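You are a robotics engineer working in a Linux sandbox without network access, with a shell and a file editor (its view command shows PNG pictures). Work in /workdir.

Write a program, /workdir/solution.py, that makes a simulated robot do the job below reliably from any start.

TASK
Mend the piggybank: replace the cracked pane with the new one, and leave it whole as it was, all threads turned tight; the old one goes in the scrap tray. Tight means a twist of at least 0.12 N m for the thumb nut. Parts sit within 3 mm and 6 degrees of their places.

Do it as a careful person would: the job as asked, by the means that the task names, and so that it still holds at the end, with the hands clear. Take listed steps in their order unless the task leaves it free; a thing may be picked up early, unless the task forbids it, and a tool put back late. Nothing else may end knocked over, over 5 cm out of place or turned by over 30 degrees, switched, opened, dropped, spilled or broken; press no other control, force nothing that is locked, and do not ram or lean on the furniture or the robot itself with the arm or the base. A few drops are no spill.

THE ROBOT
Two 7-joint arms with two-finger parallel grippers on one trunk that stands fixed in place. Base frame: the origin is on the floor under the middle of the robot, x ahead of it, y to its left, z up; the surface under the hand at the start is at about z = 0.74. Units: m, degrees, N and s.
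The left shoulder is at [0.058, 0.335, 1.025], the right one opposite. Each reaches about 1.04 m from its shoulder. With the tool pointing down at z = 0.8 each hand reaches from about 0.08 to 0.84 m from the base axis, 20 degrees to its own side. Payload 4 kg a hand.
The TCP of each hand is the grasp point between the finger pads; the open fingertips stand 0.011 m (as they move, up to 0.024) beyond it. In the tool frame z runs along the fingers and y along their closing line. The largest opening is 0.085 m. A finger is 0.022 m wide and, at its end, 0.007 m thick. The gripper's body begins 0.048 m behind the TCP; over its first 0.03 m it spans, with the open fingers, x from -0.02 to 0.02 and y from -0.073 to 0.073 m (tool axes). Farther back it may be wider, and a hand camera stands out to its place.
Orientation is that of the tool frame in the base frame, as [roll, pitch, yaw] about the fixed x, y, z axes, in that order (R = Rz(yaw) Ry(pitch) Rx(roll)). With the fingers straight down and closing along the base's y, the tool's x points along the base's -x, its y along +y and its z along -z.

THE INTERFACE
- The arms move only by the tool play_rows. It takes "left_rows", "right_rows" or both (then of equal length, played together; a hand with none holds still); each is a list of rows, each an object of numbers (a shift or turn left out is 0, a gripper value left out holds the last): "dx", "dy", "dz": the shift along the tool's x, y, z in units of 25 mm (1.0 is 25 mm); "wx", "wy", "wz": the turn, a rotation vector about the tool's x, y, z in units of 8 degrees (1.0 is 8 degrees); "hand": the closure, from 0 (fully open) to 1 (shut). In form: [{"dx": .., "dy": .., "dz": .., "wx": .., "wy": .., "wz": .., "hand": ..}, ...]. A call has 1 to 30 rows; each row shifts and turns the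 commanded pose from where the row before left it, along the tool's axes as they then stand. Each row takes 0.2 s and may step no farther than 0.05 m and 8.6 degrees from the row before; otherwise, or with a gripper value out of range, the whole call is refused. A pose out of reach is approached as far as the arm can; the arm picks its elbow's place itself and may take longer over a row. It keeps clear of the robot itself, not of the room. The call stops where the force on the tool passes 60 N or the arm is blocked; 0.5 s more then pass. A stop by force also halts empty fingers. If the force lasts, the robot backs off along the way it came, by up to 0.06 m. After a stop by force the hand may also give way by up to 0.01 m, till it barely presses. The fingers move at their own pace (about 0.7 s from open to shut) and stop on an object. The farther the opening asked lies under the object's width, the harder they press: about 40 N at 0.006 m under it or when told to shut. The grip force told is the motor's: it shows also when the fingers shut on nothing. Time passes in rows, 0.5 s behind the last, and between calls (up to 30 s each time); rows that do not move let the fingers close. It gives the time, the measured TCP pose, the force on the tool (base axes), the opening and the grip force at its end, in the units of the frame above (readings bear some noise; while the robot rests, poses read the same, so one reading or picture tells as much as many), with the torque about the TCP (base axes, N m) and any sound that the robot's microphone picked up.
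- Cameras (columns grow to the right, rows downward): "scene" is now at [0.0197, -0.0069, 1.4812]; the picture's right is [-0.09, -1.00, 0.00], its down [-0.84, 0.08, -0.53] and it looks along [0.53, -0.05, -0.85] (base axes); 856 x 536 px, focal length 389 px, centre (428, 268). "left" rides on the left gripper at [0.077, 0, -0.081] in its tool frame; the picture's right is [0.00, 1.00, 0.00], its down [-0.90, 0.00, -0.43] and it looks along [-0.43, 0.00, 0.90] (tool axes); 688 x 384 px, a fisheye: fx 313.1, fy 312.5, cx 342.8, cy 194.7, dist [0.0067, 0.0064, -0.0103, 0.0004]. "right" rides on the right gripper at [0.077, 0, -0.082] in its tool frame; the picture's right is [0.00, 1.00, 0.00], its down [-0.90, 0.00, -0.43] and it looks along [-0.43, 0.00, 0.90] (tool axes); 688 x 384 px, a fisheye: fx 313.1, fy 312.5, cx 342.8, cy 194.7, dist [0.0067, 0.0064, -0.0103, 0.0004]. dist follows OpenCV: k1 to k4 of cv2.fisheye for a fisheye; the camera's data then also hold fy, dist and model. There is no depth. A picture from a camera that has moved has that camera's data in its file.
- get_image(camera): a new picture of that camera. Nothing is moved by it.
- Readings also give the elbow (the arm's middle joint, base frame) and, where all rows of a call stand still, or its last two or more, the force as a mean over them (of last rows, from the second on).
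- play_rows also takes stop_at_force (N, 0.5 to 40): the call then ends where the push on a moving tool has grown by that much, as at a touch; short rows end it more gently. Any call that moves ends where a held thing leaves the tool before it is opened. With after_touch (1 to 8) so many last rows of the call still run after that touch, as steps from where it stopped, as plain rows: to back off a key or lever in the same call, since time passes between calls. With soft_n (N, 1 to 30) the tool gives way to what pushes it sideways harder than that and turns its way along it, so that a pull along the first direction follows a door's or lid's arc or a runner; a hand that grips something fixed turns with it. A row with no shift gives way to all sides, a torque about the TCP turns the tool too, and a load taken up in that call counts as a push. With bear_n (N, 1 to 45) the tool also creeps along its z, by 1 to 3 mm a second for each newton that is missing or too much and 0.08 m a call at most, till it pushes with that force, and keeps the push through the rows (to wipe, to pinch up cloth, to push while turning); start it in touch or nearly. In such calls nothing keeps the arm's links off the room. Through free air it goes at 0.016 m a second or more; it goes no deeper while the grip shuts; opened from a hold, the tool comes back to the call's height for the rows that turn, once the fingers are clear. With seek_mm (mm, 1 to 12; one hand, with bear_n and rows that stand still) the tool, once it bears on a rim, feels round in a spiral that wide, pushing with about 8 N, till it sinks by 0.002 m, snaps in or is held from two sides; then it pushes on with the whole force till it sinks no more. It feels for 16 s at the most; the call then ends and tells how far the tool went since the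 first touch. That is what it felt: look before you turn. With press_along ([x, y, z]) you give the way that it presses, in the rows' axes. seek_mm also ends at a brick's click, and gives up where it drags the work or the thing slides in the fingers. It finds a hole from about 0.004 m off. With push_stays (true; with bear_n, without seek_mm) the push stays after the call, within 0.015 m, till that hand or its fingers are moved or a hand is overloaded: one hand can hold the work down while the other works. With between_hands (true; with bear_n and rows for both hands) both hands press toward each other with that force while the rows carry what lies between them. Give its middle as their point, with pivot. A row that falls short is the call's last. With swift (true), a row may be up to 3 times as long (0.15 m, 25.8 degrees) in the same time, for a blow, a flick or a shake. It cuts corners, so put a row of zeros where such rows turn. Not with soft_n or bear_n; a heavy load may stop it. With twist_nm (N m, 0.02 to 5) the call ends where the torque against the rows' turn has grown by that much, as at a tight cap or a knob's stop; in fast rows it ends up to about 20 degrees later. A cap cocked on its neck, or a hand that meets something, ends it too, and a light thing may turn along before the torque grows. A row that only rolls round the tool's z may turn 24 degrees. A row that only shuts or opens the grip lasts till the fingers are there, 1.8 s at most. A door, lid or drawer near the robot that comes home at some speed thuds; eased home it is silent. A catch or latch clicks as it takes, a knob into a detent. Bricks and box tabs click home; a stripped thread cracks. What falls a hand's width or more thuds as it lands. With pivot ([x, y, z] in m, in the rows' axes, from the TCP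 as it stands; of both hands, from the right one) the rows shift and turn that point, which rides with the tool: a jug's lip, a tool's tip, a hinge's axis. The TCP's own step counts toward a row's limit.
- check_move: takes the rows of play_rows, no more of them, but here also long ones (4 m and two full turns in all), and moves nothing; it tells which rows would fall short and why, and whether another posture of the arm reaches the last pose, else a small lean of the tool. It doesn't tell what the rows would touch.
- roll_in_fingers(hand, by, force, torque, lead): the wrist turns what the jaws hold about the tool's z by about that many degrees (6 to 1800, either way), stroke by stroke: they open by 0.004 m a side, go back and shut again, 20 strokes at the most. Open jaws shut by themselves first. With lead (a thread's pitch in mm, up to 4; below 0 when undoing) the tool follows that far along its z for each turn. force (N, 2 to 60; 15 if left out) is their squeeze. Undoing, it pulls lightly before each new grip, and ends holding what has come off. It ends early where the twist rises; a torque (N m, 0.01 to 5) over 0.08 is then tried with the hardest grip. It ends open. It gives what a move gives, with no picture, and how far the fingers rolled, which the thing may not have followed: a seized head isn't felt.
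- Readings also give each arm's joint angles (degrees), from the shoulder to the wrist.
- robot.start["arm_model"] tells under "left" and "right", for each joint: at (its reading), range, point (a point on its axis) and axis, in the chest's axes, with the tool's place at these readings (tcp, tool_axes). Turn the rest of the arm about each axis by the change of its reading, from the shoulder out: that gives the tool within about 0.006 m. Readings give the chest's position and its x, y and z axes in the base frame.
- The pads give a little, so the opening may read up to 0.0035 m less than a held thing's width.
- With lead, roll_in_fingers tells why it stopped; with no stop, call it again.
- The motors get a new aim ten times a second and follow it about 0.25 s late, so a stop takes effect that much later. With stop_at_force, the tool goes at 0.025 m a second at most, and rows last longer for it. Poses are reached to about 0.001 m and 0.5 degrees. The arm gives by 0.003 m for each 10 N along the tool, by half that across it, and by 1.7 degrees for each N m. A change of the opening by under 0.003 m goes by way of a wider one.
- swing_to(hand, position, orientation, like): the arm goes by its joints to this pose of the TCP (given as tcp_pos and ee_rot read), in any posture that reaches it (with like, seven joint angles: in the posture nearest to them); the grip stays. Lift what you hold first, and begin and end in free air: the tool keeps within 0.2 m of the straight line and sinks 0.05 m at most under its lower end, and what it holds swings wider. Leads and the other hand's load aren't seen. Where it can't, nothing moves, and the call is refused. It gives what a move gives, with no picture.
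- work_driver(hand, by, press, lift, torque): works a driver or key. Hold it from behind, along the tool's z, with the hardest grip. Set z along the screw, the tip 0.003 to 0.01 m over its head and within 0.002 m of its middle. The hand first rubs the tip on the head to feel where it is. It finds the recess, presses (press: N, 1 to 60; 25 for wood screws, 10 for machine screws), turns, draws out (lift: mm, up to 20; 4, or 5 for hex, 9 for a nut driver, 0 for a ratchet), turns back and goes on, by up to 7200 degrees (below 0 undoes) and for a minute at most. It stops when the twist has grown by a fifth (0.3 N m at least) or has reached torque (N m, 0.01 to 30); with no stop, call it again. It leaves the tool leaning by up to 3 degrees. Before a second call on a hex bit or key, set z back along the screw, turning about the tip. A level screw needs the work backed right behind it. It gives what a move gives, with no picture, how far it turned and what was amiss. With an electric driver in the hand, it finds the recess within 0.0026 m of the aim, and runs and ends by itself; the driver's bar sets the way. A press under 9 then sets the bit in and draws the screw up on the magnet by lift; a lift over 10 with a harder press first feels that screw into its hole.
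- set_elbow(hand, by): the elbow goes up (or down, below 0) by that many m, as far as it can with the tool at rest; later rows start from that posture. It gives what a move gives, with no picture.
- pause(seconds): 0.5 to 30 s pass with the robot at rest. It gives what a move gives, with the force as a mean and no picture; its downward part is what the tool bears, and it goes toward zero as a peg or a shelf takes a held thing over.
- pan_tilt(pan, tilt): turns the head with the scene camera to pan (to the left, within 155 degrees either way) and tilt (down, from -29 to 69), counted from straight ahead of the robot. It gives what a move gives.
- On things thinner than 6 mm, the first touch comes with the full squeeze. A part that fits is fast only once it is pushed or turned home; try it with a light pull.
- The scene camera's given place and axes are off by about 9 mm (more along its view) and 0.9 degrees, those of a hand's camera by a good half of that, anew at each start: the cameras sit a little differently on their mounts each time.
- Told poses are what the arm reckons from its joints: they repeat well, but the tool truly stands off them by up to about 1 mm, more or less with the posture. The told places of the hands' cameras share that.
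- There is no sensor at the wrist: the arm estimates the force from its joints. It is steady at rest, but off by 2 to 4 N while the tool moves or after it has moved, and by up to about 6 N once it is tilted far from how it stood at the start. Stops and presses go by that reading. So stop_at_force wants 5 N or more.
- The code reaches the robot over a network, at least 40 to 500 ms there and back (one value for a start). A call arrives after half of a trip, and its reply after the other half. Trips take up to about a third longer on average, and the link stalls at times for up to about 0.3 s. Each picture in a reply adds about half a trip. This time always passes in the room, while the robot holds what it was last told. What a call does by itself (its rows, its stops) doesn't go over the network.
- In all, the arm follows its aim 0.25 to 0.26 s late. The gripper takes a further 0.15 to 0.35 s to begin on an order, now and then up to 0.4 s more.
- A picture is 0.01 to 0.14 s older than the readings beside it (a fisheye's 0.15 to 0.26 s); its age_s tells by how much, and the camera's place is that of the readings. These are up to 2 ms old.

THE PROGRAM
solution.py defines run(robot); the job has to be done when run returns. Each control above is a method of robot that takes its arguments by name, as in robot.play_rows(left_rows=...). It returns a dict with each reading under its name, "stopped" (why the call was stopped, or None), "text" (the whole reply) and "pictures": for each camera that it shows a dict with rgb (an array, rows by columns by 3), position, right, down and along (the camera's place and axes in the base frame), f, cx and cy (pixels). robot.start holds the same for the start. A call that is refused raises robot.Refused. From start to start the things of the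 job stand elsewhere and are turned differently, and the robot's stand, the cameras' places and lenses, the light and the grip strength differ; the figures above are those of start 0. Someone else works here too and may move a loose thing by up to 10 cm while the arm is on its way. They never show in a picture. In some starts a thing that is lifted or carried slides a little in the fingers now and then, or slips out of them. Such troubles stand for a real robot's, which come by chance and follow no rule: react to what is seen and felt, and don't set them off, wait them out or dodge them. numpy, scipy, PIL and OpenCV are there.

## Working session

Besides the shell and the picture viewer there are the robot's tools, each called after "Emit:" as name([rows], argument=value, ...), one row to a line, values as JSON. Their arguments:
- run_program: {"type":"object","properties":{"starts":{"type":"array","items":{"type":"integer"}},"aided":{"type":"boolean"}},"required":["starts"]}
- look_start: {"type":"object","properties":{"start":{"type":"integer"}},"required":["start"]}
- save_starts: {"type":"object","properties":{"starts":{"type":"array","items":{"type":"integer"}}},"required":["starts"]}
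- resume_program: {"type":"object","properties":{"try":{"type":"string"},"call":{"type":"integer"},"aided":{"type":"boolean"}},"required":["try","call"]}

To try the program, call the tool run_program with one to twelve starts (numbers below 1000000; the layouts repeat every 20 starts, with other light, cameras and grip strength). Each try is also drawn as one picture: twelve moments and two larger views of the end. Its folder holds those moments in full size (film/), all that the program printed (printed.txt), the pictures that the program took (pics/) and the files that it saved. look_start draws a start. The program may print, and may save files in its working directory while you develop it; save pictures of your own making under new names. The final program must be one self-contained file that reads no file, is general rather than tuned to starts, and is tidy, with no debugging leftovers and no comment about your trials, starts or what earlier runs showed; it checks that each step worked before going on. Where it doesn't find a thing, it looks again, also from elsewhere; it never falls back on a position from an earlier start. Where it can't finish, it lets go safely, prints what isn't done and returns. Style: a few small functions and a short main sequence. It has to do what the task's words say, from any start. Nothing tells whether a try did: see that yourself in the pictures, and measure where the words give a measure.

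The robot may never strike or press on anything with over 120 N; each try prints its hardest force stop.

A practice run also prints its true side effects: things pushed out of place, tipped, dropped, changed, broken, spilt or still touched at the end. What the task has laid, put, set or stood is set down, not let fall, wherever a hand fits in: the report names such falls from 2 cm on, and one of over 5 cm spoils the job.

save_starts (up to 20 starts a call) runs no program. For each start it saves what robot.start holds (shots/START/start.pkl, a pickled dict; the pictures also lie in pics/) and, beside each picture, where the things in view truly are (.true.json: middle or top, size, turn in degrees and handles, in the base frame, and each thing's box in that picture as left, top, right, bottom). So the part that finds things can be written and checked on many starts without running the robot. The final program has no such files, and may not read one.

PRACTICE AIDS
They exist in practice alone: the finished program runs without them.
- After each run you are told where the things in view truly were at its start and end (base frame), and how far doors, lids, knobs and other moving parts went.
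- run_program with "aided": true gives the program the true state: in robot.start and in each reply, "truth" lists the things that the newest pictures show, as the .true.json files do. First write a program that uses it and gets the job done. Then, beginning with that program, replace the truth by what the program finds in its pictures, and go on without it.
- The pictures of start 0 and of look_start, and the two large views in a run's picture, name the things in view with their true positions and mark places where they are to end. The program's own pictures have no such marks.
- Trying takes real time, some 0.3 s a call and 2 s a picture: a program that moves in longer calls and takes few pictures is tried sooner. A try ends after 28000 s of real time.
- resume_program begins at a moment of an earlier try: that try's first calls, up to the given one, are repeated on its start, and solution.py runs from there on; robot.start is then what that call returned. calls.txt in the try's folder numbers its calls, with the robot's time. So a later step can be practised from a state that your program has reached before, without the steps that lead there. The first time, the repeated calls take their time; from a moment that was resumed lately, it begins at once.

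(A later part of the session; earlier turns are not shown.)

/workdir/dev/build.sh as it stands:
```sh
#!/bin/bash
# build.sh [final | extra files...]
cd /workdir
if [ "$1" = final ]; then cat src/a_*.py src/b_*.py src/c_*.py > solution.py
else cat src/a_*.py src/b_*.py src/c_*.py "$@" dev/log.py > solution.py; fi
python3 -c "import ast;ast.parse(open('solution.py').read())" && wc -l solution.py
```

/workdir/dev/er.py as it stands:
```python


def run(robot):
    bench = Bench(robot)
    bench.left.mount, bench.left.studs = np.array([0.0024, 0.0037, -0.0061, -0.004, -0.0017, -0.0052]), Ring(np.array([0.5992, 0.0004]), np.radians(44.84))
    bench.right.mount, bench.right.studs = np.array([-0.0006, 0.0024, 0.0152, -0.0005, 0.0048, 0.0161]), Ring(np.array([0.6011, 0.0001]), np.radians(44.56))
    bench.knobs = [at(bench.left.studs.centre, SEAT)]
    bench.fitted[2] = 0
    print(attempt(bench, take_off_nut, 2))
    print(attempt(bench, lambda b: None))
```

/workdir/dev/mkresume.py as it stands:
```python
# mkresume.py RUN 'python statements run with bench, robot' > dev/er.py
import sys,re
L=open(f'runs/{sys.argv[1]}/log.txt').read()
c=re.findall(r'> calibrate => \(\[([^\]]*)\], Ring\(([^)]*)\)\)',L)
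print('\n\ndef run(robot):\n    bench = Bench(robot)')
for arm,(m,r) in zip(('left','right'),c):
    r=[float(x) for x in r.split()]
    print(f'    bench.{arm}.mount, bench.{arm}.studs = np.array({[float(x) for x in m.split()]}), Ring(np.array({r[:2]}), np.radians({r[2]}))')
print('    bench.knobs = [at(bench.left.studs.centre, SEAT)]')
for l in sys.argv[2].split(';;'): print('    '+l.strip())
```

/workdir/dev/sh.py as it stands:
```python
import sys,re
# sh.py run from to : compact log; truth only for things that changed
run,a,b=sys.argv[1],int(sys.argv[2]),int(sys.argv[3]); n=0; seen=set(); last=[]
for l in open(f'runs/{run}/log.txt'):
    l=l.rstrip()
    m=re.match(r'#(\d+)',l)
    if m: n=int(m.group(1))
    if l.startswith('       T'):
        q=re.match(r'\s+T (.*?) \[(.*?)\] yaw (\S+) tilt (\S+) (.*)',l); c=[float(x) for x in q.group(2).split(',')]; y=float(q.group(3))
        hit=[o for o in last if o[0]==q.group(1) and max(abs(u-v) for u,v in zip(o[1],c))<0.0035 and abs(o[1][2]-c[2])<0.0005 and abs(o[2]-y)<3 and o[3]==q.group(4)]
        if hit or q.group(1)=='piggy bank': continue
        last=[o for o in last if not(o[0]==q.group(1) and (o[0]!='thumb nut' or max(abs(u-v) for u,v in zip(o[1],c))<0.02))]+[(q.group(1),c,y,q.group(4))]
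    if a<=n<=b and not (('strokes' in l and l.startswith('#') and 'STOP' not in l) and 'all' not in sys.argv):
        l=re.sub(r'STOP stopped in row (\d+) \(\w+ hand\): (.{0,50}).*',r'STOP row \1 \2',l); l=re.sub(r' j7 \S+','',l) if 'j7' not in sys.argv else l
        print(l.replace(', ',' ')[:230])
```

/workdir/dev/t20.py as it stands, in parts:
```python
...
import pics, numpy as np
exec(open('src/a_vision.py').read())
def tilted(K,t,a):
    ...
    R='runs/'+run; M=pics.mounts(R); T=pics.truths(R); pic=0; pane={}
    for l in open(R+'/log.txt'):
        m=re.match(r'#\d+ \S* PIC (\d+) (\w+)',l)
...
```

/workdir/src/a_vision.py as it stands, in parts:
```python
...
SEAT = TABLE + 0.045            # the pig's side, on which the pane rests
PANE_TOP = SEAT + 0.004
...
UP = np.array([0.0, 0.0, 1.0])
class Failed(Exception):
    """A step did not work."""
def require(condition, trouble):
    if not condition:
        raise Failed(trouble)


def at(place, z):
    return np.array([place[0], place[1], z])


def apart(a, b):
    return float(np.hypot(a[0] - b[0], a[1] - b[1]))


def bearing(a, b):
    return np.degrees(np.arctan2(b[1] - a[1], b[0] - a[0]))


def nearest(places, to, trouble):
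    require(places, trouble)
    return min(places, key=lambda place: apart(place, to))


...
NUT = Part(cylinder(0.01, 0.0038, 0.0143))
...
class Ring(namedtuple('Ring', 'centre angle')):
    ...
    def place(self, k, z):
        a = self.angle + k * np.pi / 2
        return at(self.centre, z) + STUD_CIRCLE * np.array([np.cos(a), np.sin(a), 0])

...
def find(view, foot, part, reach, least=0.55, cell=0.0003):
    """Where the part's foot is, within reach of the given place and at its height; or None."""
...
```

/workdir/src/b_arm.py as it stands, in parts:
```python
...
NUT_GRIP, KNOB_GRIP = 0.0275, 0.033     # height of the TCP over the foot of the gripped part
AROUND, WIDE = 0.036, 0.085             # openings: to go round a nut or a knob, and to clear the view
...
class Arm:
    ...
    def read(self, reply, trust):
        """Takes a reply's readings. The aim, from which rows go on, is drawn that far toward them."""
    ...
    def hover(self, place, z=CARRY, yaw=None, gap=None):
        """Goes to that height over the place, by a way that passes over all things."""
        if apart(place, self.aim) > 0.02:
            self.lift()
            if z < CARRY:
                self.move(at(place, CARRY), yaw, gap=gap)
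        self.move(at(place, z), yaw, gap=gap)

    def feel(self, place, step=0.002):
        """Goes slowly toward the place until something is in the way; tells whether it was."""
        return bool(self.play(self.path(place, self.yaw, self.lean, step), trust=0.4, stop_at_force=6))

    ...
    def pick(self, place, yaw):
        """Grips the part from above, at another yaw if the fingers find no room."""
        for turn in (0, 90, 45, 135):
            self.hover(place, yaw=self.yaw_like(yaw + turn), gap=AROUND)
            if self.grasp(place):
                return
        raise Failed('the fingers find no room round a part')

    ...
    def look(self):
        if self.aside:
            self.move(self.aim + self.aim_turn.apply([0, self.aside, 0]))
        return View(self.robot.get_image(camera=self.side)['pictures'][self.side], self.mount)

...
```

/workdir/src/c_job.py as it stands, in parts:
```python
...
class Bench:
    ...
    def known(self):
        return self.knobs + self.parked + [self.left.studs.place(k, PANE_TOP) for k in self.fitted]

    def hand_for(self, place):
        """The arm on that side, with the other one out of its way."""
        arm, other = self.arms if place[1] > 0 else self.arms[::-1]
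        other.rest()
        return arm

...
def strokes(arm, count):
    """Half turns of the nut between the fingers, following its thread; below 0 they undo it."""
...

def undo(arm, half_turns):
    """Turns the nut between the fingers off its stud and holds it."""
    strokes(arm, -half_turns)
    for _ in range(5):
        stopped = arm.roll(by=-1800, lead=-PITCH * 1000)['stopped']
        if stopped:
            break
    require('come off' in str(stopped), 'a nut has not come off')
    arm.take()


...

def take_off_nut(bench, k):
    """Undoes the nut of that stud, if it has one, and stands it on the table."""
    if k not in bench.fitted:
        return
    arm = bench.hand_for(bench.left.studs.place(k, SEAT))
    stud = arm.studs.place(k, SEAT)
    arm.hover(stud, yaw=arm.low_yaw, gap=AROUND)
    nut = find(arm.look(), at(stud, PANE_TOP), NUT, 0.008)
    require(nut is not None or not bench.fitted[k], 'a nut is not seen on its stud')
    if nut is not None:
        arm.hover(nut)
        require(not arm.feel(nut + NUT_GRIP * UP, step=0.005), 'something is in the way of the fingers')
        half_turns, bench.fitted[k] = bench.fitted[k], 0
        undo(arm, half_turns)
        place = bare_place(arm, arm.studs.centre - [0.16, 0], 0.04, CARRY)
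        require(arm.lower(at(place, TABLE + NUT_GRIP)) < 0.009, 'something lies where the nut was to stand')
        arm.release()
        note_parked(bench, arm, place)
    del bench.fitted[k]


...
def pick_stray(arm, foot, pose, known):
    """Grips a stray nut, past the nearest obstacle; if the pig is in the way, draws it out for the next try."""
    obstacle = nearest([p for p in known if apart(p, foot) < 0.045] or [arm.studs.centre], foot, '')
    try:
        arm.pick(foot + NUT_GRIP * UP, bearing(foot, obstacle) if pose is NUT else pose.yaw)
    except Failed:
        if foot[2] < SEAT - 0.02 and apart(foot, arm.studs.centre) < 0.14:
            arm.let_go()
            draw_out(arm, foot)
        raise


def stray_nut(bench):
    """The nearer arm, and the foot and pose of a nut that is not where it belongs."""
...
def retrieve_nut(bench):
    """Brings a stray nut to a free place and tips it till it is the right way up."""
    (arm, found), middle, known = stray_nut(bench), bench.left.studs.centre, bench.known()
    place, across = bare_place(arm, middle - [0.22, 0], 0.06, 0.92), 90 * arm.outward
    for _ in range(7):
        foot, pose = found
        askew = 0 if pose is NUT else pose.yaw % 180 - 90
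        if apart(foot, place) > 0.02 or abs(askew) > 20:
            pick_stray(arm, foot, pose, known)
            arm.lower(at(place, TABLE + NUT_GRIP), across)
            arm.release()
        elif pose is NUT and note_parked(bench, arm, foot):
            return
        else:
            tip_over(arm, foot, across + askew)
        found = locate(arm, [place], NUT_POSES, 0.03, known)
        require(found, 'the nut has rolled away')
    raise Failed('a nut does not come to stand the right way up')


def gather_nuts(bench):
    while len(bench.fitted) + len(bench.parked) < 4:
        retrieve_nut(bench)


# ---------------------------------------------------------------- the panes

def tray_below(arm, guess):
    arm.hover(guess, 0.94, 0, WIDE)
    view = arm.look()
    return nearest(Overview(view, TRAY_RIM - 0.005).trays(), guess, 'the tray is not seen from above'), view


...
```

```bash
cd /workdir && for r in runs/01[2-5]_*; do grep -H -B14 "FAILED.*holes of the held" $r/log.txt | grep -E "find|PIC|FAILED|look.move" | cut -c1-200 | sed 's/runs\///; s/\/log.txt//' ; done | head -80
```

```text
015_start14-    > find [0.5599 -0.0272 0.8170] HOLE 0.0050 => None score 0.42
015_start14-    > find [0.5618 -0.1035 0.8170] HOLE 0.0050 => [0.5610 -0.1039 0.8170] score 0.64
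015_start14-    > find_ring Ring(0.5990 -0.0644 46.43) 0.8170 HOLE 2 (1, 2) => None
015_start14-    > find [0.5594 -0.0122 0.7850] STUD 0.0050 => [0.5590 -0.0129 0.7850] score 0.68
015_start14-    > find [0.5613 -0.0886 0.7850] STUD 0.0050 => [0.5610 -0.0896 0.7850] score 0.74
015_start14-    > find_ring Ring(0.5985 -0.0495 46.43) 0.7850 STUD 2 (1, 2) => Ring(0.5982 -0.0503 46.46)
015_start14:!! FAILED attempt.fit_pane.require the holes of the held pane and the studs are not both seen
015_start15-    > find [0.5617 -0.0042 0.8176] HOLE 0.0050 => [0.5624 -0.0054 0.8176] score 0.65
015_start15-    > find [0.5622 0.0721 0.8176] HOLE 0.0050 => None score 0.38
015_start15-    > find_ring Ring(0.6001 0.0337 44.64) 0.8176 HOLE 2 (2, 1) => None
015_start15-    > find [0.5603 0.0103 0.7850] STUD 0.0050 => [0.5606 0.0092 0.7850] score 0.70
015_start15-    > find [0.5608 0.0867 0.7850] STUD 0.0050 => [0.5603 0.0857 0.7850] score 0.73
015_start15-    > find_ring Ring(0.5988 0.0483 44.64) 0.7850 STUD 2 (2, 1) => Ring(0.5986 0.0476 45.21)
015_start15:!! FAILED attempt.fit_pane.require the holes of the held pane and the studs are not both seen
015_start2-    > find [0.5133 0.0542 0.8171] HOLE 0.0050 => [0.5127 0.0547 0.8171] score 0.62
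015_start2-    > find [0.5134 -0.0221 0.8171] HOLE 0.0050 => [0.5125 -0.0226 0.8171] score 0.49
015_start2-    > find_ring Ring(0.5515 0.0161 45.08) 0.8171 HOLE 2 (1, 2) => Ring(0.5508 0.0159 44.82)
015_start2-    > find [0.5131 0.0388 0.7850] STUD 0.0050 => None score 0.43
015_start2-    > find [0.5132 -0.0375 0.7850] STUD 0.0050 => [0.5142 -0.0395 0.7850] score 0.72
015_start2-    > find_ring Ring(0.5514 0.0007 45.08) 0.7850 STUD 2 (1, 2) => None
015_start2:!! FAILED attempt.fit_pane.require the holes of the held pane and the studs are not both seen
015_start3-    > find [0.5611 0.0541 0.8164] HOLE 0.0050 => [0.5613 0.0549 0.8164] score 0.60
015_start3-    > find [0.5613 -0.0223 0.8164] HOLE 0.0050 => None score 0.37
015_start3-    > find_ring Ring(0.5994 0.0160 45.18) 0.8164 HOLE 2 (1, 2) => None
015_start3-    > find [0.5613 0.0387 0.7850] STUD 0.0050 => [0.5605 0.0362 0.7850] score 0.64
015_start3-    > find [0.5616 -0.0377 0.7850] STUD 0.0050 => [0.5615 -0.0404 0.7850] score 0.78
015_start3-    > find_ring Ring(0.5996 0.0006 45.18) 0.7850 STUD 2 (1, 2) => Ring(0.5992 -0.0016 45.74)
015_start3:!! FAILED attempt.fit_pane.require the holes of the held pane and the studs are not both seen
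015_start9-    > find [0.5617 0.0728 0.8156] HOLE 0.0050 => None score 0.37
015_start9-    > find [0.5623 -0.0036 0.8156] HOLE 0.0050 => [0.5632 -0.0047 0.8156] score 0.63
015_start9-    > find_ring Ring(0.6002 0.0349 45.47) 0.8156 HOLE 2 (1, 2) => None
015_start9-    > find [0.5615 0.0874 0.7850] STUD 0.0050 => [0.5611 0.0887 0.7850] score 0.71
015_start9-    > find [0.5621 0.0111 0.7850] STUD 0.0050 => [0.5625 0.0117 0.7850] score 0.71
015_start9-    > find_ring Ring(0.6000 0.0496 45.47) 0.7850 STUD 2 (1, 2) => Ring(0.6000 0.0509 46.01)
015_start9:!! FAILED attempt.fit_pane.require the holes of the held pane and the studs are not both seen
```

```bash
cd /workdir && python3 - <<'E'
import re,glob
for r in sorted(glob.glob('runs/0[01]*_start*')):
    try: L=open(r+'/log.txt').read().split('\n')
    except: continue
    for i,l in enumerate(L):
        if 'find_ring' in l and 'HOLE 2' in l:
            h=[x.split()[-1] for x in L[i-2:i]]; s=[x.split()[-1] for x in L[i+1:i+3]]
            aside=any('look.move' in x for x in L[max(0,i-14):i] if x.startswith('#') )
            print(r[5:], 'holes',h,'studs',s,'aside' if aside else '', 'NONE' if l.endswith('None') or L[i+3].endswith('None') else '')
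E
```

```text
011_start1 holes ['0.69', '0.68'] studs ['0.68', '0.74']  
011_start13 holes ['0.69', '0.63'] studs ['0.70', '0.63']  
011_start19 holes ['0.69', '0.69'] studs ['0.68', '0.72']  
011_start7 holes ['0.61', '0.63'] studs ['0.66', '0.74']  
012_start22 holes ['0.62', '0.67'] studs ['0.66', '0.74']  
012_start23 holes ['0.64', '0.65'] studs ['0.67', '0.75']  
012_start25 holes ['0.66', '0.64'] studs ['0.73', '0.69']  
012_start26 holes ['0.66', '0.66'] studs ['0.65', '0.72']  
012_start28 holes ['0.49', '0.71'] studs ['0.68', '0.77']  
012_start29 holes ['0.62', '0.61'] studs ['0.75', '0.68']  
012_start30 holes ['0.62', '0.66'] studs ['0.67', '0.73']  
012_start31 holes ['0.64', '0.72'] studs ['0.73', '0.64']  
013_start12 holes ['0.64', '0.69'] studs ['0.68', '0.73']  
015_start14 holes ['0.42', '0.64'] studs ['0.68', '0.74'] aside NONE
015_start14 holes ['0.68', '0.66'] studs ['0.72', '0.76']  
015_start15 holes ['0.65', '0.38'] studs ['0.70', '0.73'] aside NONE
015_start15 holes ['0.68', '0.66'] studs ['0.72', '0.66']  
015_start16 holes ['0.55', '0.66'] studs ['0.74', '0.72'] aside 
015_start17 holes ['0.51', '0.62'] studs ['0.58', '0.73'] aside 
015_start2 holes ['0.62', '0.49'] studs ['0.43', '0.72'] aside NONE
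015_start2 holes ['0.65', '0.65'] studs ['0.66', '0.72'] aside 
015_start3 holes ['0.60', '0.37'] studs ['0.64', '0.78'] aside NONE
015_start3 holes ['0.48', '0.65'] studs ['0.66', '0.71'] aside 
015_start5 holes ['0.64', '0.52'] studs ['0.69', '0.75'] aside 
015_start9 holes ['0.37', '0.63'] studs ['0.71', '0.71'] aside NONE
015_start9 holes ['0.52', '0.65'] studs ['0.66', '0.75']  
```

```bash
cd /workdir && cp -r src dev/src_v3 && python3 - <<'E'
p='src/c_job.py'; s=open(p).read()
def rep(a,b):
    global s
    assert s.count(a)==1,a
    s=s.replace(a,b)
rep('''def undo(arm, half_turns):
    """Turns the nut between the fingers off its stud and holds it."""
    strokes(arm, -half_turns)
''','''def undo(arm, nut, half_turns):
    """Turns the nut off its stud, by so many half turns at first and then by feel, and holds it."""
    arm.hover(nut, yaw=arm.low_yaw, gap=AROUND)
    require(not arm.feel(nut + NUT_GRIP * UP, step=0.005), 'something is in the way of the fingers')
    strokes(arm, -half_turns)
''')
rep('''    stud = arm.studs.place(k, SEAT)
    arm.hover(stud, yaw=arm.low_yaw, gap=AROUND)
    nut = find(arm.look(), at(stud, PANE_TOP), NUT, 0.008)
    require(nut is not None or not bench.fitted[k], 'a nut is not seen on its stud')
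    if nut is not None:
        arm.hover(nut)
        require(not arm.feel(nut + NUT_GRIP * UP, step=0.005), 'something is in the way of the fingers')
        half_turns, bench.fitted[k] = bench.fitted[k], 0
        undo(arm, half_turns)
''','''    stud = arm.studs.place(k, PANE_TOP)
    arm.hover(stud, yaw=arm.low_yaw, gap=AROUND)
    nut = find(arm.look(), stud, NUT, 0.008)
    require(nut is not None or not bench.fitted[k], 'a nut is not seen on its stud')
    if nut is not None:
        half_turns, bench.fitted[k] = bench.fitted[k], 0
        undo(arm, nut if half_turns else stud, half_turns)
''')
rep('''    """Grips a stray nut, past the nearest obstacle; if the pig is in the way, draws it out for the next try."""
    obstacle = nearest([p for p in known if apart(p, foot) < 0.045] or [arm.studs.centre], foot, '')
    try:
        arm.pick(foot + NUT_GRIP * UP, bearing(foot, obstacle) if pose is NUT else pose.yaw)
''','''    """Grips a stray nut. One that sits on a stud is turned off; one in a corner is drawn out for the next try."""
    stud = nearest([arm.studs.place(k, PANE_TOP) for k in range(4)], foot)
    obstacle = nearest([p for p in known if apart(p, foot) < 0.045] or [arm.studs.centre], foot)
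    try:
        if apart(foot, stud) < 0.005:
            undo(arm, stud, 0)
        else:
            arm.pick(foot + NUT_GRIP * UP, bearing(foot, obstacle) if pose is NUT else pose.yaw)
''')
open(p,'w').write(s)
p='src/a_vision.py'; s=open(p).read()
rep("def nearest(places, to, trouble):","def nearest(places, to, trouble='nothing is near'):")
open(p,'w').write(s)
E
grep -n "fit_nut\|parked\|note_parked" runs/015_start2/log.txt | grep -E "PIC|find" | tail -8 | cut -c1-200; grep -E "> find .* NUT 0.0080" runs/015_start2/log.txt | tail -30 | cut -c1-200; tail -3 runs/015_start2/calls.txt; sed -n 588,594p runs/015_start2/calls.txt | cut -c1-200
```

```text
3328:#1108 attempt.fit_nut.look PIC 243 left
3345:#1115 attempt.fit_nut.look PIC 244 left
3445:#1152 attempt.gather_nuts.retrieve_nut.note_parked.look PIC 251 left
3458:#1155 attempt.fit_nut.look PIC 252 left
3475:#1162 attempt.fit_nut.look PIC 253 left
3569:#1193 attempt.gather_nuts.retrieve_nut.note_parked.look PIC 260 right
3583:#1197 attempt.fit_nut.look PIC 261 left
3599:#1203 attempt.fit_nut.look PIC 262 left
    > find [0.5112 -0.0389 0.7890] NUT 0.0080 => None score 0.23
    > find [0.3296 0.0036 0.7400] NUT 0.0080 => [0.3295 0.0037 0.7400] score 0.91
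    > find [0.3290 0.0090 0.7400] NUT 0.0080 => [0.3288 0.0090 0.7400] score 0.90
    > find [0.5876 -0.0393 0.7890] NUT 0.0080 => [0.5865 -0.0407 0.7890] score 0.84
    > find [0.5876 -0.0393 0.7890] NUT 0.0080 => None score 0.26
    > find [0.3414 -0.0582 0.7400] NUT 0.0080 => [0.3417 -0.0576 0.7400] score 0.91
    > find [0.5895 0.0389 0.7890] NUT 0.0080 => [0.5897 0.0378 0.7890] score 0.87
    > find [0.3920 0.0000 0.7400] NUT 0.0080 => [0.3924 0.0003 0.7400] score 0.91
    > find [0.5131 0.0388 0.7890] NUT 0.0080 => [0.5143 0.0372 0.7890] score 0.82
    > find [0.3780 0.0480 0.7400] NUT 0.0080 => [0.3775 0.0476 0.7400] score 0.91
    > find [0.3775 0.0476 0.7400] NUT 0.0080 => [0.3777 0.0480 0.7400] score 0.91
    > find [0.3178 0.0762 0.7400] NUT 0.0080 => [0.3182 0.0762 0.7400] score 0.89
    > find [0.3182 0.0762 0.7400] NUT 0.0080 => [0.3182 0.0762 0.7400] score 0.89
    > find [0.2960 0.1092 0.7400] NUT 0.0080 => [0.2962 0.1089 0.7400] score 0.89
    > find [0.3002 0.1062 0.7400] NUT 0.0080 => [0.3001 0.1062 0.7400] score 0.87
    > find [0.3001 0.1062 0.7400] NUT 0.0080 => [0.3000 0.1061 0.7400] score 0.88
    > find [0.3166 0.0774 0.7400] NUT 0.0080 => [0.3160 0.0773 0.7400] score 0.90
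    > find [0.3202 0.0732 0.7400] NUT 0.0080 => [0.3196 0.0735 0.7400] score 0.90
    > find [0.3196 0.0735 0.7400] NUT 0.0080 => [0.3197 0.0736 0.7400] score 0.90
    > find [0.2966 -0.1096 0.7400] NUT 0.0080 => [0.2966 -0.1100 0.7400] score 0.90
    > find [0.2966 -0.1100 0.7400] NUT 0.0080 => [0.2968 -0.1103 0.7400] score 0.90
    > find [0.3450 0.0774 0.7400] NUT 0.0080 => [0.3460 0.0775 0.7400] score 0.91
    > find [0.3432 0.0816 0.7400] NUT 0.0080 => [0.3431 0.0812 0.7400] score 0.90
    > find [0.3431 0.0812 0.7400] NUT 0.0080 => [0.3453 0.0819 0.7400] score 0.90
    > find [0.3184 0.0714 0.7400] NUT 0.0080 => [0.3182 0.0713 0.7400] score 0.88
    > find [0.3182 0.0713 0.7400] NUT 0.0080 => [0.3181 0.0712 0.7400] score 0.90
    > find [0.3012 -0.1142 0.7400] NUT 0.0080 => [0.3006 -0.1148 0.7400] score 0.87
    > find [0.3006 -0.1148 0.7400] NUT 0.0080 => [0.3010 -0.1143 0.7400] score 0.88
    > find [0.3474 0.0780 0.7400] NUT 0.0080 => [0.3472 0.0787 0.7400] score 0.90
    > find [0.3472 0.0787 0.7400] NUT 0.0080 => [0.3496 0.0791 0.7400] score 0.91
1210 2618.9 s play_rows
1211 2621.7 s play_rows
1212 2622.8 s pause
588 1370.1 s play_rows
589 1377.3 s play_rows
590 1378.4 s pause
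591 1379.8 s play_rows
592 1380.9 s pause
593 1386.3 s play_rows
594 1386.5 s get_image
```

```bash
cd /workdir && python3 - <<'E'
import re,glob,numpy as np
for r in sorted(glob.glob('runs/012_start*')):
    L=open(r+'/log.txt').read().split('\n'); lo={};hi={}; F={}; who=''
    for l in L:
        m=re.match(r'#\d+ (\S+)',l)
        if m:
            who=m.group(1)
            q=re.search(r' F (\[[^\]]*\])',l)
            if q and 'undo.strokes' in who: F.setdefault(key,[]).append(np.hypot(*eval(q.group(1))[:2]))
        if l.startswith('    > find ') and '=> [' in l:
            a=[np.array(list(map(float,x.split()))) for x in re.findall(r'\[([^\]]*)\]',l)]
            if 'NUT 0.0080' in l and abs(a[0][2]-0.789)<1e-3: key=tuple(a[0][:2]); lo[key]=(a[1]-a[0])[:2]*1000
            if 'STUD 0.0060' in l: hi[tuple(a[0][:2])]=(a[1]-a[0])[:2]*1000
    print(r[5:],' | '.join('lo %s hi %s F%.1f'%(lo[k].round(1),hi.get(k,np.zeros(2)).round(1),max(F[k])) for k in lo))
E
grep -n "take_off_nut" runs/012_start22/log.txt | head -30 | cut -c1-220
```

```text
012_start22 lo [ 0.  -0.1] hi [ 1.2 -2.2] F2.4 | lo [0.1 0.7] hi [1.5 0.5] F2.4 | lo [ 1.2 -1.1] hi [ 0.1 -0.6] F1.7 | lo [ 0.6 -2.2] hi [-0.1 -0.9] F1.7
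012_start23 lo [-0.4  0.1] hi [ 1.1 -1.6] F2.6 | lo [-1.1  0.7] hi [ 1.9 -0.1] F1.9 | lo [0.  0.4] hi [-0.7 -0.5] F2.2 | lo [-0.6 -2.6] hi [-0.7 -1.1] F2.1
012_start25 lo [-0.1  0.1] hi [ 1.1 -1.6] F2.1 | lo [-0.5 -0.9] hi [ 0.2 -1.5] F2.0 | lo [ 0.4 -2.2] hi [-0.1 -1. ] F2.8 | lo [ 0.1 -0.6] hi [ 0.5 -1.4] F2.3
012_start26 lo [ 0.5 -0.5] hi [0.2 0.6] F2.5 | lo [1.5 1.9] hi [0.5 2.4] F3.0 | lo [-0.7  2.6] hi [0.  1.8] F2.1 | lo [-0.1  0.2] hi [-2.   0.2] F2.9
012_start28 lo [ 0.1 -0.1] hi [-0.2 -0.1] F1.4 | lo [ 3.3 -1.1] hi [-1.6  1.7] F2.1 | lo [ 0.6 -1.1] hi [-1.5 -0.6] F2.4 | lo [ 1.5 -1.2] hi [-1.8  0.9] F2.2
012_start29 lo [ 0.4 -0.1] hi [0.  0.8] F2.8 | lo [1.1 1.4] hi [-0.3  1.5] F2.3 | lo [0.2 1.6] hi [-0.8  1.8] F2.8 | lo [ 0.2 -0.5] hi [-1.4  1. ] F3.1
012_start30 lo [-1.7  0.6] hi [ 0.8 -0.1] F3.4 | lo [-1.8 -2.9] hi [ 0.5 -1.5] F2.7 | lo [ 0.5 -2.9] hi [ 2.1 -2.2] F2.3 | lo [ 0.7 -0.3] hi [ 2.5 -0.5] F3.6
012_start31 lo [ 0.  -0.1] hi [1.2 0.9] F2.2 | lo [ 0.2 -1.3] hi [1.4 1.5] F1.7 | lo [ 1.5 -1. ] hi [1.  1.7] F1.6 | lo [ 1.2 -0.4] hi [-0.9  0.9] F1.5
35:#29 attempt.take_off_nut.hover.move   t=47.0 r [0.5121, -0.0375, 0.85] [-179.8, 0.2, 15.1] F [0.8, 0.0, 1.0] Tz -0.04 gap 0.0365 0.0 j7 -44.5 
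36:#30 attempt.take_off_nut.look PIC 012 right
38:#31 attempt.take_off_nut.hover.move   t=48.2 r [0.5121, -0.0375, 0.85] [-179.8, 0.2, 15.1] F [0.9, 0.2, 1.2] Tz -0.05 gap 0.0365 0.1 j7 -44.4 
39:#32 attempt.take_off_nut.feel  {'stop_at_force': 6} t=50.3 r [0.5119, -0.0377, 0.8153] [179.8, 0.0, 15.1] F [0.7, -1.9, 3.3] Tz -0.02 gap 0.0365 0.1 j7 -46.1 
40:#33 attempt.take_off_nut.undo.strokes   t=58.1 r [0.5123, -0.0381, 0.8164] [179.9, 0.0, 14.7] F [0.9, -1.0, 0.1] Tz 0.04 gap 0.0275 0.2 j7 -30.9 
41:#34 attempt.take_off_nut.undo.strokes   t=65.9 r [0.5123, -0.0376, 0.8172] [-179.8, 0.1, 14.6] F [2.1, -0.7, 1.6] Tz -0.11 gap 0.0275 0.1 j7 -27.6 
42:#35 attempt.take_off_nut.undo.strokes   t=73.4 r [0.5128, -0.0371, 0.8174] [180.0, -0.3, 14.8] F [0.2, -2.4, 0.6] Tz -0.02 gap 0.0275 0.0 j7 -27.7 
43:#36 attempt.take_off_nut.undo.strokes   t=80.7 r [0.5127, -0.0369, 0.8182] [179.9, 0.0, 14.6] F [-1.3, -0.9, 1.4] Tz -0.06 gap 0.0275 0.0 j7 -28.0 
44:#37 attempt.take_off_nut.undo.strokes   t=88.4 r [0.5122, -0.0371, 0.8185] [179.9, -0.1, 14.8] F [1.2, -1.6, 1.1] Tz -0.13 gap 0.0275 0.1 j7 -27.8 
45:#38 attempt.take_off_nut.undo.strokes   t=96.1 r [0.5132, -0.0379, 0.8188] [179.9, 0.0, 14.7] F [-0.2, -1.4, 0.7] Tz -0.03 gap 0.0275 0.1 j7 -28.4 
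46:#39 attempt.take_off_nut.undo.strokes   t=103.6 r [0.5119, -0.0375, 0.8192] [179.9, -0.1, 14.8] F [1.5, -0.7, 0.0] Tz -0.04 gap 0.0275 0.1 j7 -29.1 
47:#40 attempt.take_off_nut.undo.strokes   t=111.1 r [0.5126, -0.0377, 0.8195] [-180.0, 0.1, 14.6] F [1.0, -1.1, 1.1] Tz -0.06 gap 0.0275 0.0 j7 -28.7 
48:#41 attempt.take_off_nut.undo.strokes   t=118.6 r [0.5123, -0.0377, 0.8201] [180.0, 0.1, 14.8] F [0.9, -1.9, 0.8] Tz -0.07 gap 0.0275 0.0 j7 -28.9 
49:#42 attempt.take_off_nut.undo.strokes   t=126.5 r [0.5123, -0.0378, 0.8203] [179.8, -0.1, 14.6] F [0.6, -0.4, 2.1] Tz 0.0 gap 0.0275 0.0 j7 -29.0 
50:#43 attempt.take_off_nut.undo.strokes   t=134.0 r [0.5128, -0.0378, 0.8205] [180.0, 0.0, 14.6] F [-0.2, -0.4, 1.5] Tz 0.02 gap 0.0275 0.2 j7 -26.3 
51:#44 attempt.take_off_nut.undo.roll roll_in_fingers {'force': 40, 'by': -1800, 'lead': -0.8} t=144.6 r [0.5118, -0.0394, 0.8263] [-180.0, 0.1, -125.2] F [0.8, -0.9, -0.1] Tz -0.19 gap 0.0182 33.6 j7 163.6 STOP it has c
55:#45 attempt.take_off_nut.bare_place.hover.lift.move   t=145.9 r [0.5112, -0.0394, 0.8503] [-180.0, 0.1, -125.2] F [1.2, -3.0, 0.3] Tz -0.12 gap 0.0182 33.5 j7 164.7 
56:#46 attempt.take_off_nut.bare_place.hover.move   t=148.3 r [0.4212, -0.0008, 0.8504] [179.9, -0.1, -179.6] F [0.8, -1.3, 1.2] Tz -0.12 gap 0.0182 33.5 j7 104.3 
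57:#47 attempt.take_off_nut.bare_place.look PIC 013 right
59:#48 attempt.take_off_nut.lower.hover.move   t=149.9 r [0.3903, 0.0007, 0.8495] [179.9, -0.1, -179.5] F [2.0, -0.7, 0.9] Tz 0.03 gap 0.0182 33.8 j7 100.5 
60:#49 attempt.take_off_nut.lower.hover.move   t=151.2 r [0.3897, -0.0003, 0.8024] [179.9, 0.0, -179.5] F [0.6, -1.5, 1.7] Tz 0.02 gap 0.0182 34.0 j7 96.7 
61:#50 attempt.take_off_nut.lower.feel  {'stop_at_force': 6} t=155.9 r [0.3905, -0.0, 0.7671] [179.9, -0.1, -179.5] F [1.3, -2.2, 2.8] Tz 0.09 gap 0.0182 33.5 j7 94.4 STOP stopped in row 20 (right hand): the force on the
62:#51 attempt.take_off_nut.release   t=157.2 r [0.3905, -0.0, 0.7671] [179.9, -0.1, -179.5] F [1.55, -2.06, 2.39] Tz 0.08 gap 0.0355 0.0 j7 94.4 
63:#52 attempt.take_off_nut.note_parked.hover.move   t=158.6 r [0.3897, -0.0003, 0.8506] [-179.8, 0.1, 179.5] F [-0.1, -0.7, -1.0] Tz 0.01 gap 0.0355 0.0 j7 99.2 
64:#53 attempt.take_off_nut.note_parked.look PIC 014 right
67:#54 attempt.take_off_nut.hover.move   t=164.2 r [0.588, -0.0379, 0.8499] [180.0, 0.1, 15.0] F [-1.0, -2.1, 2.1] Tz 0.01 gap 0.0355 0.1 j7 -18.2 
68:#55 attempt.take_off_nut.look PIC 015 right
70:#56 attempt.take_off_nut.hover.move   t=165.5 r [0.5881, -0.0375, 0.8504] [180.0, 0.0, 15.1] F [-0.5, -1.7, 1.5] Tz -0.02 gap 0.0355 0.0 j7 -18.1 
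71:#57 attempt.take_off_nut.feel  {'stop_at_force': 6} t=167.6 r [0.5886, -0.0376, 0.8171] [180.0, 0.1, 15.1] F [0.7, -2.0, 2.0] Tz 0.06 gap 0.0355 0.0 j7 -18.3 
72:#58 attempt.take_off_nut.undo.strokes   t=174.9 r [0.5892, -0.0375, 0.8178] [179.8, -0.1, 14.8] F [2.0, -0.4, 1.7] Tz -0.09 gap 0.0275 0.1 j7 -15.5 
```

```bash
cd /workdir && cp dev/src_v3/* src/ && python3 - <<'E'
p='src/c_job.py'; s=open(p).read()
def rep(a,b):
    global s
    assert s.count(a)==1,a
    s=s.replace(a,b)
rep('''def take_off_nut(bench, k):
''','''def nut_on_stud(arm, k, yaws):
    """Where that stud's nut is, or None. Seen from opposite yaws, it may stand at any height."""
    stud, places = arm.studs.place(k, PANE_TOP), []
    for yaw in yaws:
        arm.hover(stud, yaw=yaw, gap=AROUND)
        places.append(find(arm.look(), stud, NUT, 0.008))
    return None if any(place is None for place in places) else np.mean(places, axis=0)


def take_off_nut(bench, k):
''')
rep('''    arm = bench.hand_for(bench.left.studs.place(k, SEAT))
    stud = arm.studs.place(k, SEAT)
    arm.hover(stud, yaw=arm.low_yaw, gap=AROUND)
    nut = find(arm.look(), at(stud, PANE_TOP), NUT, 0.008)
    require(nut is not None or not bench.fitted[k], 'a nut is not seen on its stud')
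    if nut is not None:
        arm.hover(nut)
        require(not arm.feel(nut + NUT_GRIP * UP, step=0.005), 'something is in the way of the fingers')
        half_turns, bench.fitted[k] = bench.fitted[k], 0
        undo(arm, half_turns)
''','''    arm, half_turns = bench.hand_for(bench.left.studs.place(k, SEAT)), bench.fitted[k]
    nut = nut_on_stud(arm, k, [arm.low_yaw] if half_turns else [arm.high_yaw, arm.low_yaw])
    require(nut is not None or not half_turns, 'a nut is not seen on its stud')
    if nut is not None:
        arm.hover(nut)
        require(not arm.feel(nut + NUT_GRIP * UP, step=0.005), 'something is in the way of the fingers')
        bench.fitted[k] = 0
        undo(arm, half_turns)
''')
rep('''    take_off_nut(bench, k)
    gather_nuts(bench)
    arm = bench.hand_for''','''    if k in bench.fitted:
        return
    arm = bench.hand_for''')
rep('''    (arm, found), middle, known = stray_nut(bench), bench.left.studs.centre, bench.known()
''','''    (arm, found), middle, known = stray_nut(bench), bench.left.studs.centre, bench.known()
    for k in range(4):
        if apart(found[0], arm.studs.place(k, SEAT)) < 0.007:   # the thread holds it: it has to be turned off
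            bench.fitted[k] = 0
            return
''')
rep('''def gather_nuts(bench):
    while len(bench.fitted) + len(bench.parked) < 4:
        retrieve_nut(bench)
''','''def gather_nuts(bench):
    """Sees to it that each nut either sits tight on its stud or stands on the table."""
    for _ in range(9):
        loose = [k for k, half_turns in bench.fitted.items() if not half_turns]
        if loose:
            take_off_nut(bench, loose[0])
        elif len(bench.fitted) + len(bench.parked) < 4:
            retrieve_nut(bench)
        else:
            return
    raise Failed('the nuts are not all where they belong')
''')
open(p,'w').write(s)
E
python3 dev/mkresume.py 015_start2 "bench.fitted = {};; bench.knobs.append(np.array([0.4476, -0.2935, 0.744]));; bench.parked = [np.array(p) for p in ([0.3288, 0.0090, 0.74], [0.3417, -0.0576, 0.74], [0.3924, 0.0003, 0.74])];; print([attempt(bench, fit_nut, k) for k in (0, 2)]);; withdraw(bench)" > dev/er.py; cat dev/er.py; dev/build.sh dev/er.py
```

```text
def run(robot):
    bench = Bench(robot)
    bench.left.mount, bench.left.studs = np.array([0.0012, 0.0109, 0.0041, -0.0056, 0.0057, -0.0014]), Ring(np.array([0.5514, 0.0007]), np.radians(45.08))
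    bench.right.mount, bench.right.studs = np.array([0.0037, -0.0022, 0.0075, 0.006, 0.0023, 0.0089]), Ring(np.array([0.5496, -0.0009]), np.radians(44.67))
    bench.knobs = [at(bench.left.studs.centre, SEAT)]
    bench.fitted = {}
    bench.knobs.append(np.array([0.4476, -0.2935, 0.744]))
    bench.parked = [np.array(p) for p in ([0.3288, 0.0090, 0.74], [0.3417, -0.0576, 0.74], [0.3924, 0.0003, 0.74])]
    print([attempt(bench, fit_nut, k) for k in (0, 2)])
    withdraw(bench)
969 solution.py
```

Emit:
resume_program(try="015_start2", call=592, aided=true)

```text
start 2: the program ran to its end; ended at 1915 s after 94 calls; force stops 0; side effects: none; picture: runs/016_start2/film.png
truly, at the start (base frame, m): new pane middle [0.524, 0.25, 0.752], turned -42.0 degrees; thumb nut middle [0.588, -0.038, 0.796], turned -90.0 degrees; thumb nut middle [0.588, 0.038, 0.796], turned -90.0 degrees; thumb nut middle [0.512, 0.038, 0.796], turned -90.0 degrees; thumb nut middle [0.512, -0.038, 0.796], turned -90.0 degrees; cracked pane middle [0.55, 0.0, 0.797], turned -90.0 degrees; pig scrap top [0.448, -0.291, 0.744], turned -104.0 degrees; scrap tray middle [0.448, -0.291, 0.754], turned -104.0 degrees; piggy bank middle [0.552, 0.015, 0.773], turned -90.0 degrees; leaflet middle [0.794, 0.047, 0.873], turned -78.0 degrees
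truly, at the end (base frame, m): new pane middle [0.549, 0.0, 0.797], turned -90.0 degrees; thumb nut middle [0.342, -0.057, 0.747], turned 23.0 degrees; thumb nut middle [0.511, -0.039, 0.796], turned 99.0 degrees; thumb nut middle [0.587, 0.038, 0.796], turned -168.0 degrees; thumb nut middle [0.329, 0.01, 0.747], turned 67.0 degrees; cracked pane middle [0.449, -0.293, 0.756], turned -100.0 degrees; pig scrap top [0.448, -0.292, 0.744], turned -104.0 degrees; scrap tray middle [0.448, -0.292, 0.754], turned -104.0 degrees
fit_nut: a nut has not come off
[True, True]
```

```bash
cd /workdir && python3 dev/sh.py 016_start2 1 50 | cut -c1-330; grep -n "|" runs/016_start2/log.txt | cut -c1-330 | head -40
```

```text
#1 attempt.gather_nuts.retrieve_nut.stray_nut.sightings.views.look_down.hover.move   t=1386.5 l [0.3709 0.0015 0.9389] [179.8 -0.1 179.7] F [0.5 3.0 1.6] Tz 0.05 gap 0.0851 0.0
#2 attempt.gather_nuts.retrieve_nut.stray_nut.sightings.views.look_down.look PIC 001 left
       T new pane [0.552 -0.001 0.797] yaw -90.0 tilt 0 [0.785 0.809]
       T thumb nut [0.342 -0.057 0.747] yaw 23.0 tilt 0 [0.74 0.755]
       T thumb nut [0.391 0.0 0.747] yaw 113.0 tilt 0 [0.74 0.755]
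       T thumb nut [0.589 0.037 0.801] yaw -84.0 tilt 0 [0.794 0.809]
       T thumb nut [0.329 0.01 0.747] yaw 67.0 tilt 0 [0.74 0.755]
       T cracked pane [0.449 -0.293 0.756] yaw -100.0 tilt 0 [0.744 0.768]
       T scrap tray [0.448 -0.292 0.754] yaw -104.0 tilt 0 [0.74 0.768]
    > nuts => ([0.3296 0.0096] [0.3416 -0.0551] [0.6487 0.0448])
#3 attempt.gather_nuts.retrieve_nut.stray_nut.locate.hover.move   t=1389.6 l [0.629 0.085 0.8703] [179.8 -0.1 179.8] F [0.3 -0.4 1.6] Tz 0.14 gap 0.0851 0.0
#4 attempt.gather_nuts.retrieve_nut.stray_nut.locate.look PIC 002 left
#5 attempt.gather_nuts.retrieve_nut.stray_nut.locate.hover.move   t=1391.2 l [0.6281 0.0052 0.8698] [179.8 0.0 179.9] F [2.3 2.1 0.3] Tz 0.18 gap 0.0851 0.1
#6 attempt.gather_nuts.retrieve_nut.stray_nut.locate.look PIC 003 left
    > find_anyhow (View View) [0.6487 0.0448] (NUT part0 part15 part30 part45 part60) 0.0400 ([0.5514 0.0007 0.7850] [0.4476 -0.2935 0.7440] [0.3288 0.0090 0.7400] [0.3417 -0.0576 0.7400] [0.3924 0.0003 0.7400]) => (0.2509 ([0.667
#7 attempt.gather_nuts.retrieve_nut.stray_nut.sightings.views.look_down.hover.move   t=1402.1 l [0.5516 0.0009 0.9406] [179.9 0.1 179.9] F [1.9 1.9 0.8] Tz 0.05 gap 0.0851 0.1
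#8 attempt.gather_nuts.retrieve_nut.stray_nut.sightings.views.look_down.look PIC 004 left
    > nuts => ([0.6120 0.0445] [0.7545 0.1213] [0.7597 -0.0574] [0.7700 -0.1070] [0.8306 0.1284] [0.8470 -0.0633])
#9 attempt.gather_nuts.retrieve_nut.stray_nut.locate.hover.move   t=1404.0 l [0.5917 0.0846 0.8692] [-179.8 -0.1 -180.0] F [0.8 1.1 0.7] Tz 0.19 gap 0.0851 0.0
#10 attempt.gather_nuts.retrieve_nut.stray_nut.locate.look PIC 005 left
#11 attempt.gather_nuts.retrieve_nut.stray_nut.locate.hover.move   t=1405.5 l [0.5912 0.0037 0.8695] [-179.9 -0.1 -180.0] F [1.1 1.7 0.8] Tz 0.15 gap 0.0851 0.1
#12 attempt.gather_nuts.retrieve_nut.stray_nut.locate.look PIC 006 left
    > find_anyhow (View View) [0.6120 0.0445] (NUT part0 part15 part30 part45 part60) 0.0400 ([0.5514 0.0007 0.7850] [0.4476 -0.2935 0.7440] [0.3288 0.0090 0.7400] [0.3417 -0.0576 0.7400] [0.3924 0.0003 0.7400]) => (0.6757 ([0.588
#13 attempt.gather_nuts.take_off_nut.nut_on_stud.hover.move   t=1419.7 l [0.5896 0.0386 0.8504] [179.8 0.0 -14.9] F [0.5 -0.3 2.1] Tz 0.02 gap 0.036 0.1
#14 attempt.gather_nuts.take_off_nut.nut_on_stud.look PIC 007 left
    > find [0.5895 0.0389 0.7890] NUT 0.0080 => [0.5875 0.0381 0.7890] score 0.83
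#15 attempt.gather_nuts.take_off_nut.nut_on_stud.hover.move   t=1425.7 l [0.5891 0.0388 0.8503] [-180.0 0.3 165.3] F [2.7 0.0 2.7] Tz 0.11 gap 0.036 0.0
#16 attempt.gather_nuts.take_off_nut.nut_on_stud.look PIC 008 left
    > find [0.5895 0.0389 0.7890] NUT 0.0080 => [0.5925 0.0363 0.7890] score 0.93
#17 attempt.gather_nuts.take_off_nut.hover.move   t=1426.9 l [0.59 0.0369 0.8502] [-179.9 0.0 165.1] F [1.5 -0.8 1.1] Tz 0.11 gap 0.036 0.2
#18 attempt.gather_nuts.take_off_nut.feel  {'stop_at_force': 6} t=1428.9 l [0.5902 0.0372 0.8169] [-180.0 0.0 165.1] F [0.0 0.7 1.4] Tz 0.07 gap 0.036 0.2
#19 attempt.gather_nuts.take_off_nut.undo.roll roll_in_fingers {'force': 40 'by': -1800 'lead': -0.8} t=1500.0 l [0.5881 0.0384 0.817] [-180.0 0.0 15.0] F [0.55 2.0 0.8] Tz 0.08 gap 0.0284 0.0
       | fingers rolled: -560.0
       | strokes: 8
#20 attempt.gather_nuts.take_off_nut.undo.roll roll_in_fingers {'force': 40 'by': -1800 'lead': -0.8} t=1537.0 l [0.5881 0.0384 0.8166] [-180.0 0.3 0.7] F [0.49 -0.22 0.74] Tz 0.18 gap 0.0297 0.0 STOP it turns too hard or the stro
       | fingers rolled: -153.0
       | strokes: 5
       | stopped: it turns too hard or the strokes slip at about 0.48 N m
!! FAILED attempt.gather_nuts.take_off_nut.undo.require a nut has not come off
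#21 attempt.let_go pause {'seconds': 0.5} t=1538.1 r [0.4198 -0.42 1.0498] [180.0 0.1 180.0] F [-0.02 1.08 0.23] Tz 0.04 gap 0.0851 0.1
#22 attempt.let_go.release   t=1539.3 l [0.5881 0.0384 0.8166] [-180.0 0.3 0.7] F [0.58 -0.03 0.84] Tz 0.18 gap 0.0363 0.0
#23 attempt.let_go.lift.move   t=1540.5 l [0.5878 0.0378 0.85] [-180.0 0.2 0.7] F [1.8 1.0 0.4] Tz 0.0 gap 0.0363 0.0
#24 attempt.let_go pause {'seconds': 0.5} t=1541.6 r [0.4198 -0.4201 1.0498] [180.0 0.1 180.0] F [-0.24 -0.06 0.98] Tz 0.11 gap 0.0851 0.1
#25 attempt.gather_nuts.take_off_nut.nut_on_stud.hover.move   t=1543.0 l [0.5896 0.0392 0.8497] [-179.9 0.2 -15.2] F [1.1 1.6 0.8] Tz 0.11 gap 0.0363 0.0
#26 attempt.gather_nuts.take_off_nut.nut_on_stud.look PIC 009 left
    > find [0.5895 0.0389 0.7890] NUT 0.0080 => [0.5864 0.0394 0.7890] score 0.84
#27 attempt.gather_nuts.take_off_nut.nut_on_stud.hover.move   t=1548.8 l [0.59 0.0388 0.8498] [-179.8 0.0 164.9] F [0.3 0.6 1.4] Tz 0.1 gap 0.0363 0.1
#28 attempt.gather_nuts.take_off_nut.nut_on_stud.look PIC 010 left
    > find [0.5895 0.0389 0.7890] NUT 0.0080 => [0.5916 0.0377 0.7890] score 0.93
#29 attempt.gather_nuts.take_off_nut.hover.move   t=1550.0 l [0.5891 0.0388 0.8502] [-179.8 0.0 165.0] F [0.7 0.7 1.8] Tz 0.12 gap 0.0363 0.0
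#30 attempt.gather_nuts.take_off_nut.feel  {'stop_at_force': 6} t=1552.0 l [0.5888 0.0386 0.8168] [179.7 -0.1 165.0] F [1.4 0.3 -0.2] Tz 0.11 gap 0.0363 0.1
#31 attempt.gather_nuts.take_off_nut.undo.roll roll_in_fingers {'force': 40 'by': -1800 'lead': -0.8} t=1621.9 l [0.5881 0.0387 0.8243] [179.9 -0.5 15.1] F [0.9 0.3 1.4] Tz 0.0 gap 0.0201 36.1 STOP it has come off its thread and i
       | fingers rolled: -560.0
       | strokes: 8
       | stopped: it has come off its thread and is still held
#32 attempt.gather_nuts.take_off_nut.bare_place.hover.lift.move   t=1623.1 l [0.5884 0.0387 0.85] [179.8 -0.5 15.1] F [0.9 0.7 0.4] Tz 0.03 gap 0.0201 36.3
#33 attempt.gather_nuts.take_off_nut.bare_place.hover.move   t=1629.3 l [0.421 0.0007 0.8497] [-180.0 0.1 -180.0] F [2.2 1.4 0.6] Tz 0.06 gap 0.0191 35.8
#34 attempt.gather_nuts.take_off_nut.bare_place.look PIC 011 left
       T thumb nut [0.421 0.001 0.834] yaw 59.0 tilt 0 [0.826 0.842]
    > bare_place left [0.3914 0.0007] 0.0400 0.8500 => [0.3780 0.0480]
#35 attempt.gather_nuts.take_off_nut.lower.hover.move   t=1631.0 l [0.378 0.0488 0.8495] [-180.0 0.1 -179.9] F [1.8 -1.3 -0.2] Tz 0.09 gap 0.0191 35.9
#36 attempt.gather_nuts.take_off_nut.lower.hover.move   t=1632.2 l [0.3773 0.048 0.8028] [-180.0 0.1 -180.0] F [0.6 0.6 2.0] Tz 0.12 gap 0.0191 35.7
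#37 attempt.gather_nuts.take_off_nut.lower.feel  {'stop_at_force': 6} t=1637.1 l [0.3778 0.0478 0.764] [-180.0 0.1 -180.0] F [0.1 -0.2 3.3] Tz 0.22 gap 0.0191 35.2 STOP row 22 the force on the tool changed by as much as was as
#38 attempt.gather_nuts.take_off_nut.release   t=1638.5 l [0.3778 0.0478 0.764] [-180.0 0.1 -180.0] F [0.19 -0.08 2.91] Tz 0.22 gap 0.036 0.0
#39 attempt.gather_nuts.take_off_nut.note_parked.hover.move   t=1639.9 l [0.3785 0.0482 0.8504] [-180.0 0.1 -179.9] F [1.6 2.6 -1.4] Tz 0.11 gap 0.036 0.0
#40 attempt.gather_nuts.take_off_nut.note_parked.look PIC 012 left
       T thumb nut [0.378 0.047 0.747] yaw 62.0 tilt 0 [0.74 0.755]
    > find [0.3780 0.0480 0.7400] NUT 0.0080 => [0.3794 0.0475 0.7400] score 0.90
    > find [0.3794 0.0475 0.7400] BORE 0.0050 => None score 0.20
#41 attempt.fit_nut.hover.move   t=1641.1 l [0.3793 0.0479 0.8501] [-180.0 0.1 -179.9] F [1.7 2.8 -1.6] Tz 0.1 gap 0.036 0.0
#42 attempt.fit_nut.look PIC 013 left
    > find [0.3794 0.0475 0.7400] NUT 0.0080 => [0.3795 0.0475 0.7400] score 0.91
    > find [0.3795 0.0475 0.7400] BORE 0.0050 => None score 0.19
#43 attempt.fit_nut.pick.hover.move   t=1642.3 l [0.3792 0.0478 0.8502] [-180.0 0.1 -179.9] F [1.9 2.9 -1.4] Tz 0.11 gap 0.036 0.0
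#44 attempt.fit_nut.pick.grasp.feel  {'stop_at_force': 6} t=1646.3 l [0.3791 0.0474 0.7663] [-180.0 0.0 -180.0] F [2.3 1.8 0.5] Tz 0.14 gap 0.036 0.0
#45 attempt.fit_nut.pick.grasp   t=1647.7 l [0.379 0.0475 0.7663] [-180.0 0.0 -180.0] F [2.35 1.8 0.8] Tz 0.13 gap 0.0185 35.9
#46 attempt.fit_nut.hover.lift.move   t=1649.5 l [0.3792 0.0478 0.8497] [-180.0 0.0 -180.0] F [1.6 -0.7 1.5] Tz 0.08 gap 0.0185 36.2
#47 attempt.fit_nut.hover.move   t=1654.8 l [0.59 0.0387 0.8492] [179.9 0.1 -15.1] F [1.9 2.0 2.4] Tz 0.07 gap 0.0185 36.0
#48 attempt.fit_nut.look PIC 014 left
       T thumb nut [0.59 0.038 0.83] yaw -126.0 tilt 0 [0.822 0.837]
    > find [0.5900 0.0387 0.8229] NUT 0.0060 => [0.5919 0.0391 0.8229] score 0.80
    > find [0.5895 0.0389 0.7850] STUD 0.0060 => [0.5890 0.0393 0.7850] score 0.79
#49 attempt.fit_nut.seat.move   t=1656.3 l [0.5864 0.0386 0.8276] [179.9 0.1 -15.1] F [3.3 0.4 3.3] Tz 0.14 gap 0.0185 36.3
#50 attempt.fit_nut.seat.feel  {'stop_at_force': 6} t=1658.4 l [0.5872 0.0387 0.8201] [179.9 0.1 -15.1] F [3.0 1.5 3.7] Tz 0.17 gap 0.0185 35.6 STOP row 7 the force on the tool changed by as much as was as
90:       | fingers rolled: -560.0
91:       | strokes: 8
93:       | fingers rolled: -153.0
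94:       | strokes: 5
95:       | stopped: it turns too hard, or the strokes slip, at about 0.48 N m
126:       | fingers rolled: -560.0
127:       | strokes: 8
128:       | stopped: it has come off its thread and is still held
199:       | fingers rolled: 213.0
200:       | strokes: 4
201:       | stopped: the twist at the wrist rose to the torque asked for
247:       | fingers rolled: 193.0
248:       | strokes: 4
249:       | stopped: the twist at the wrist rose to the torque asked for
```

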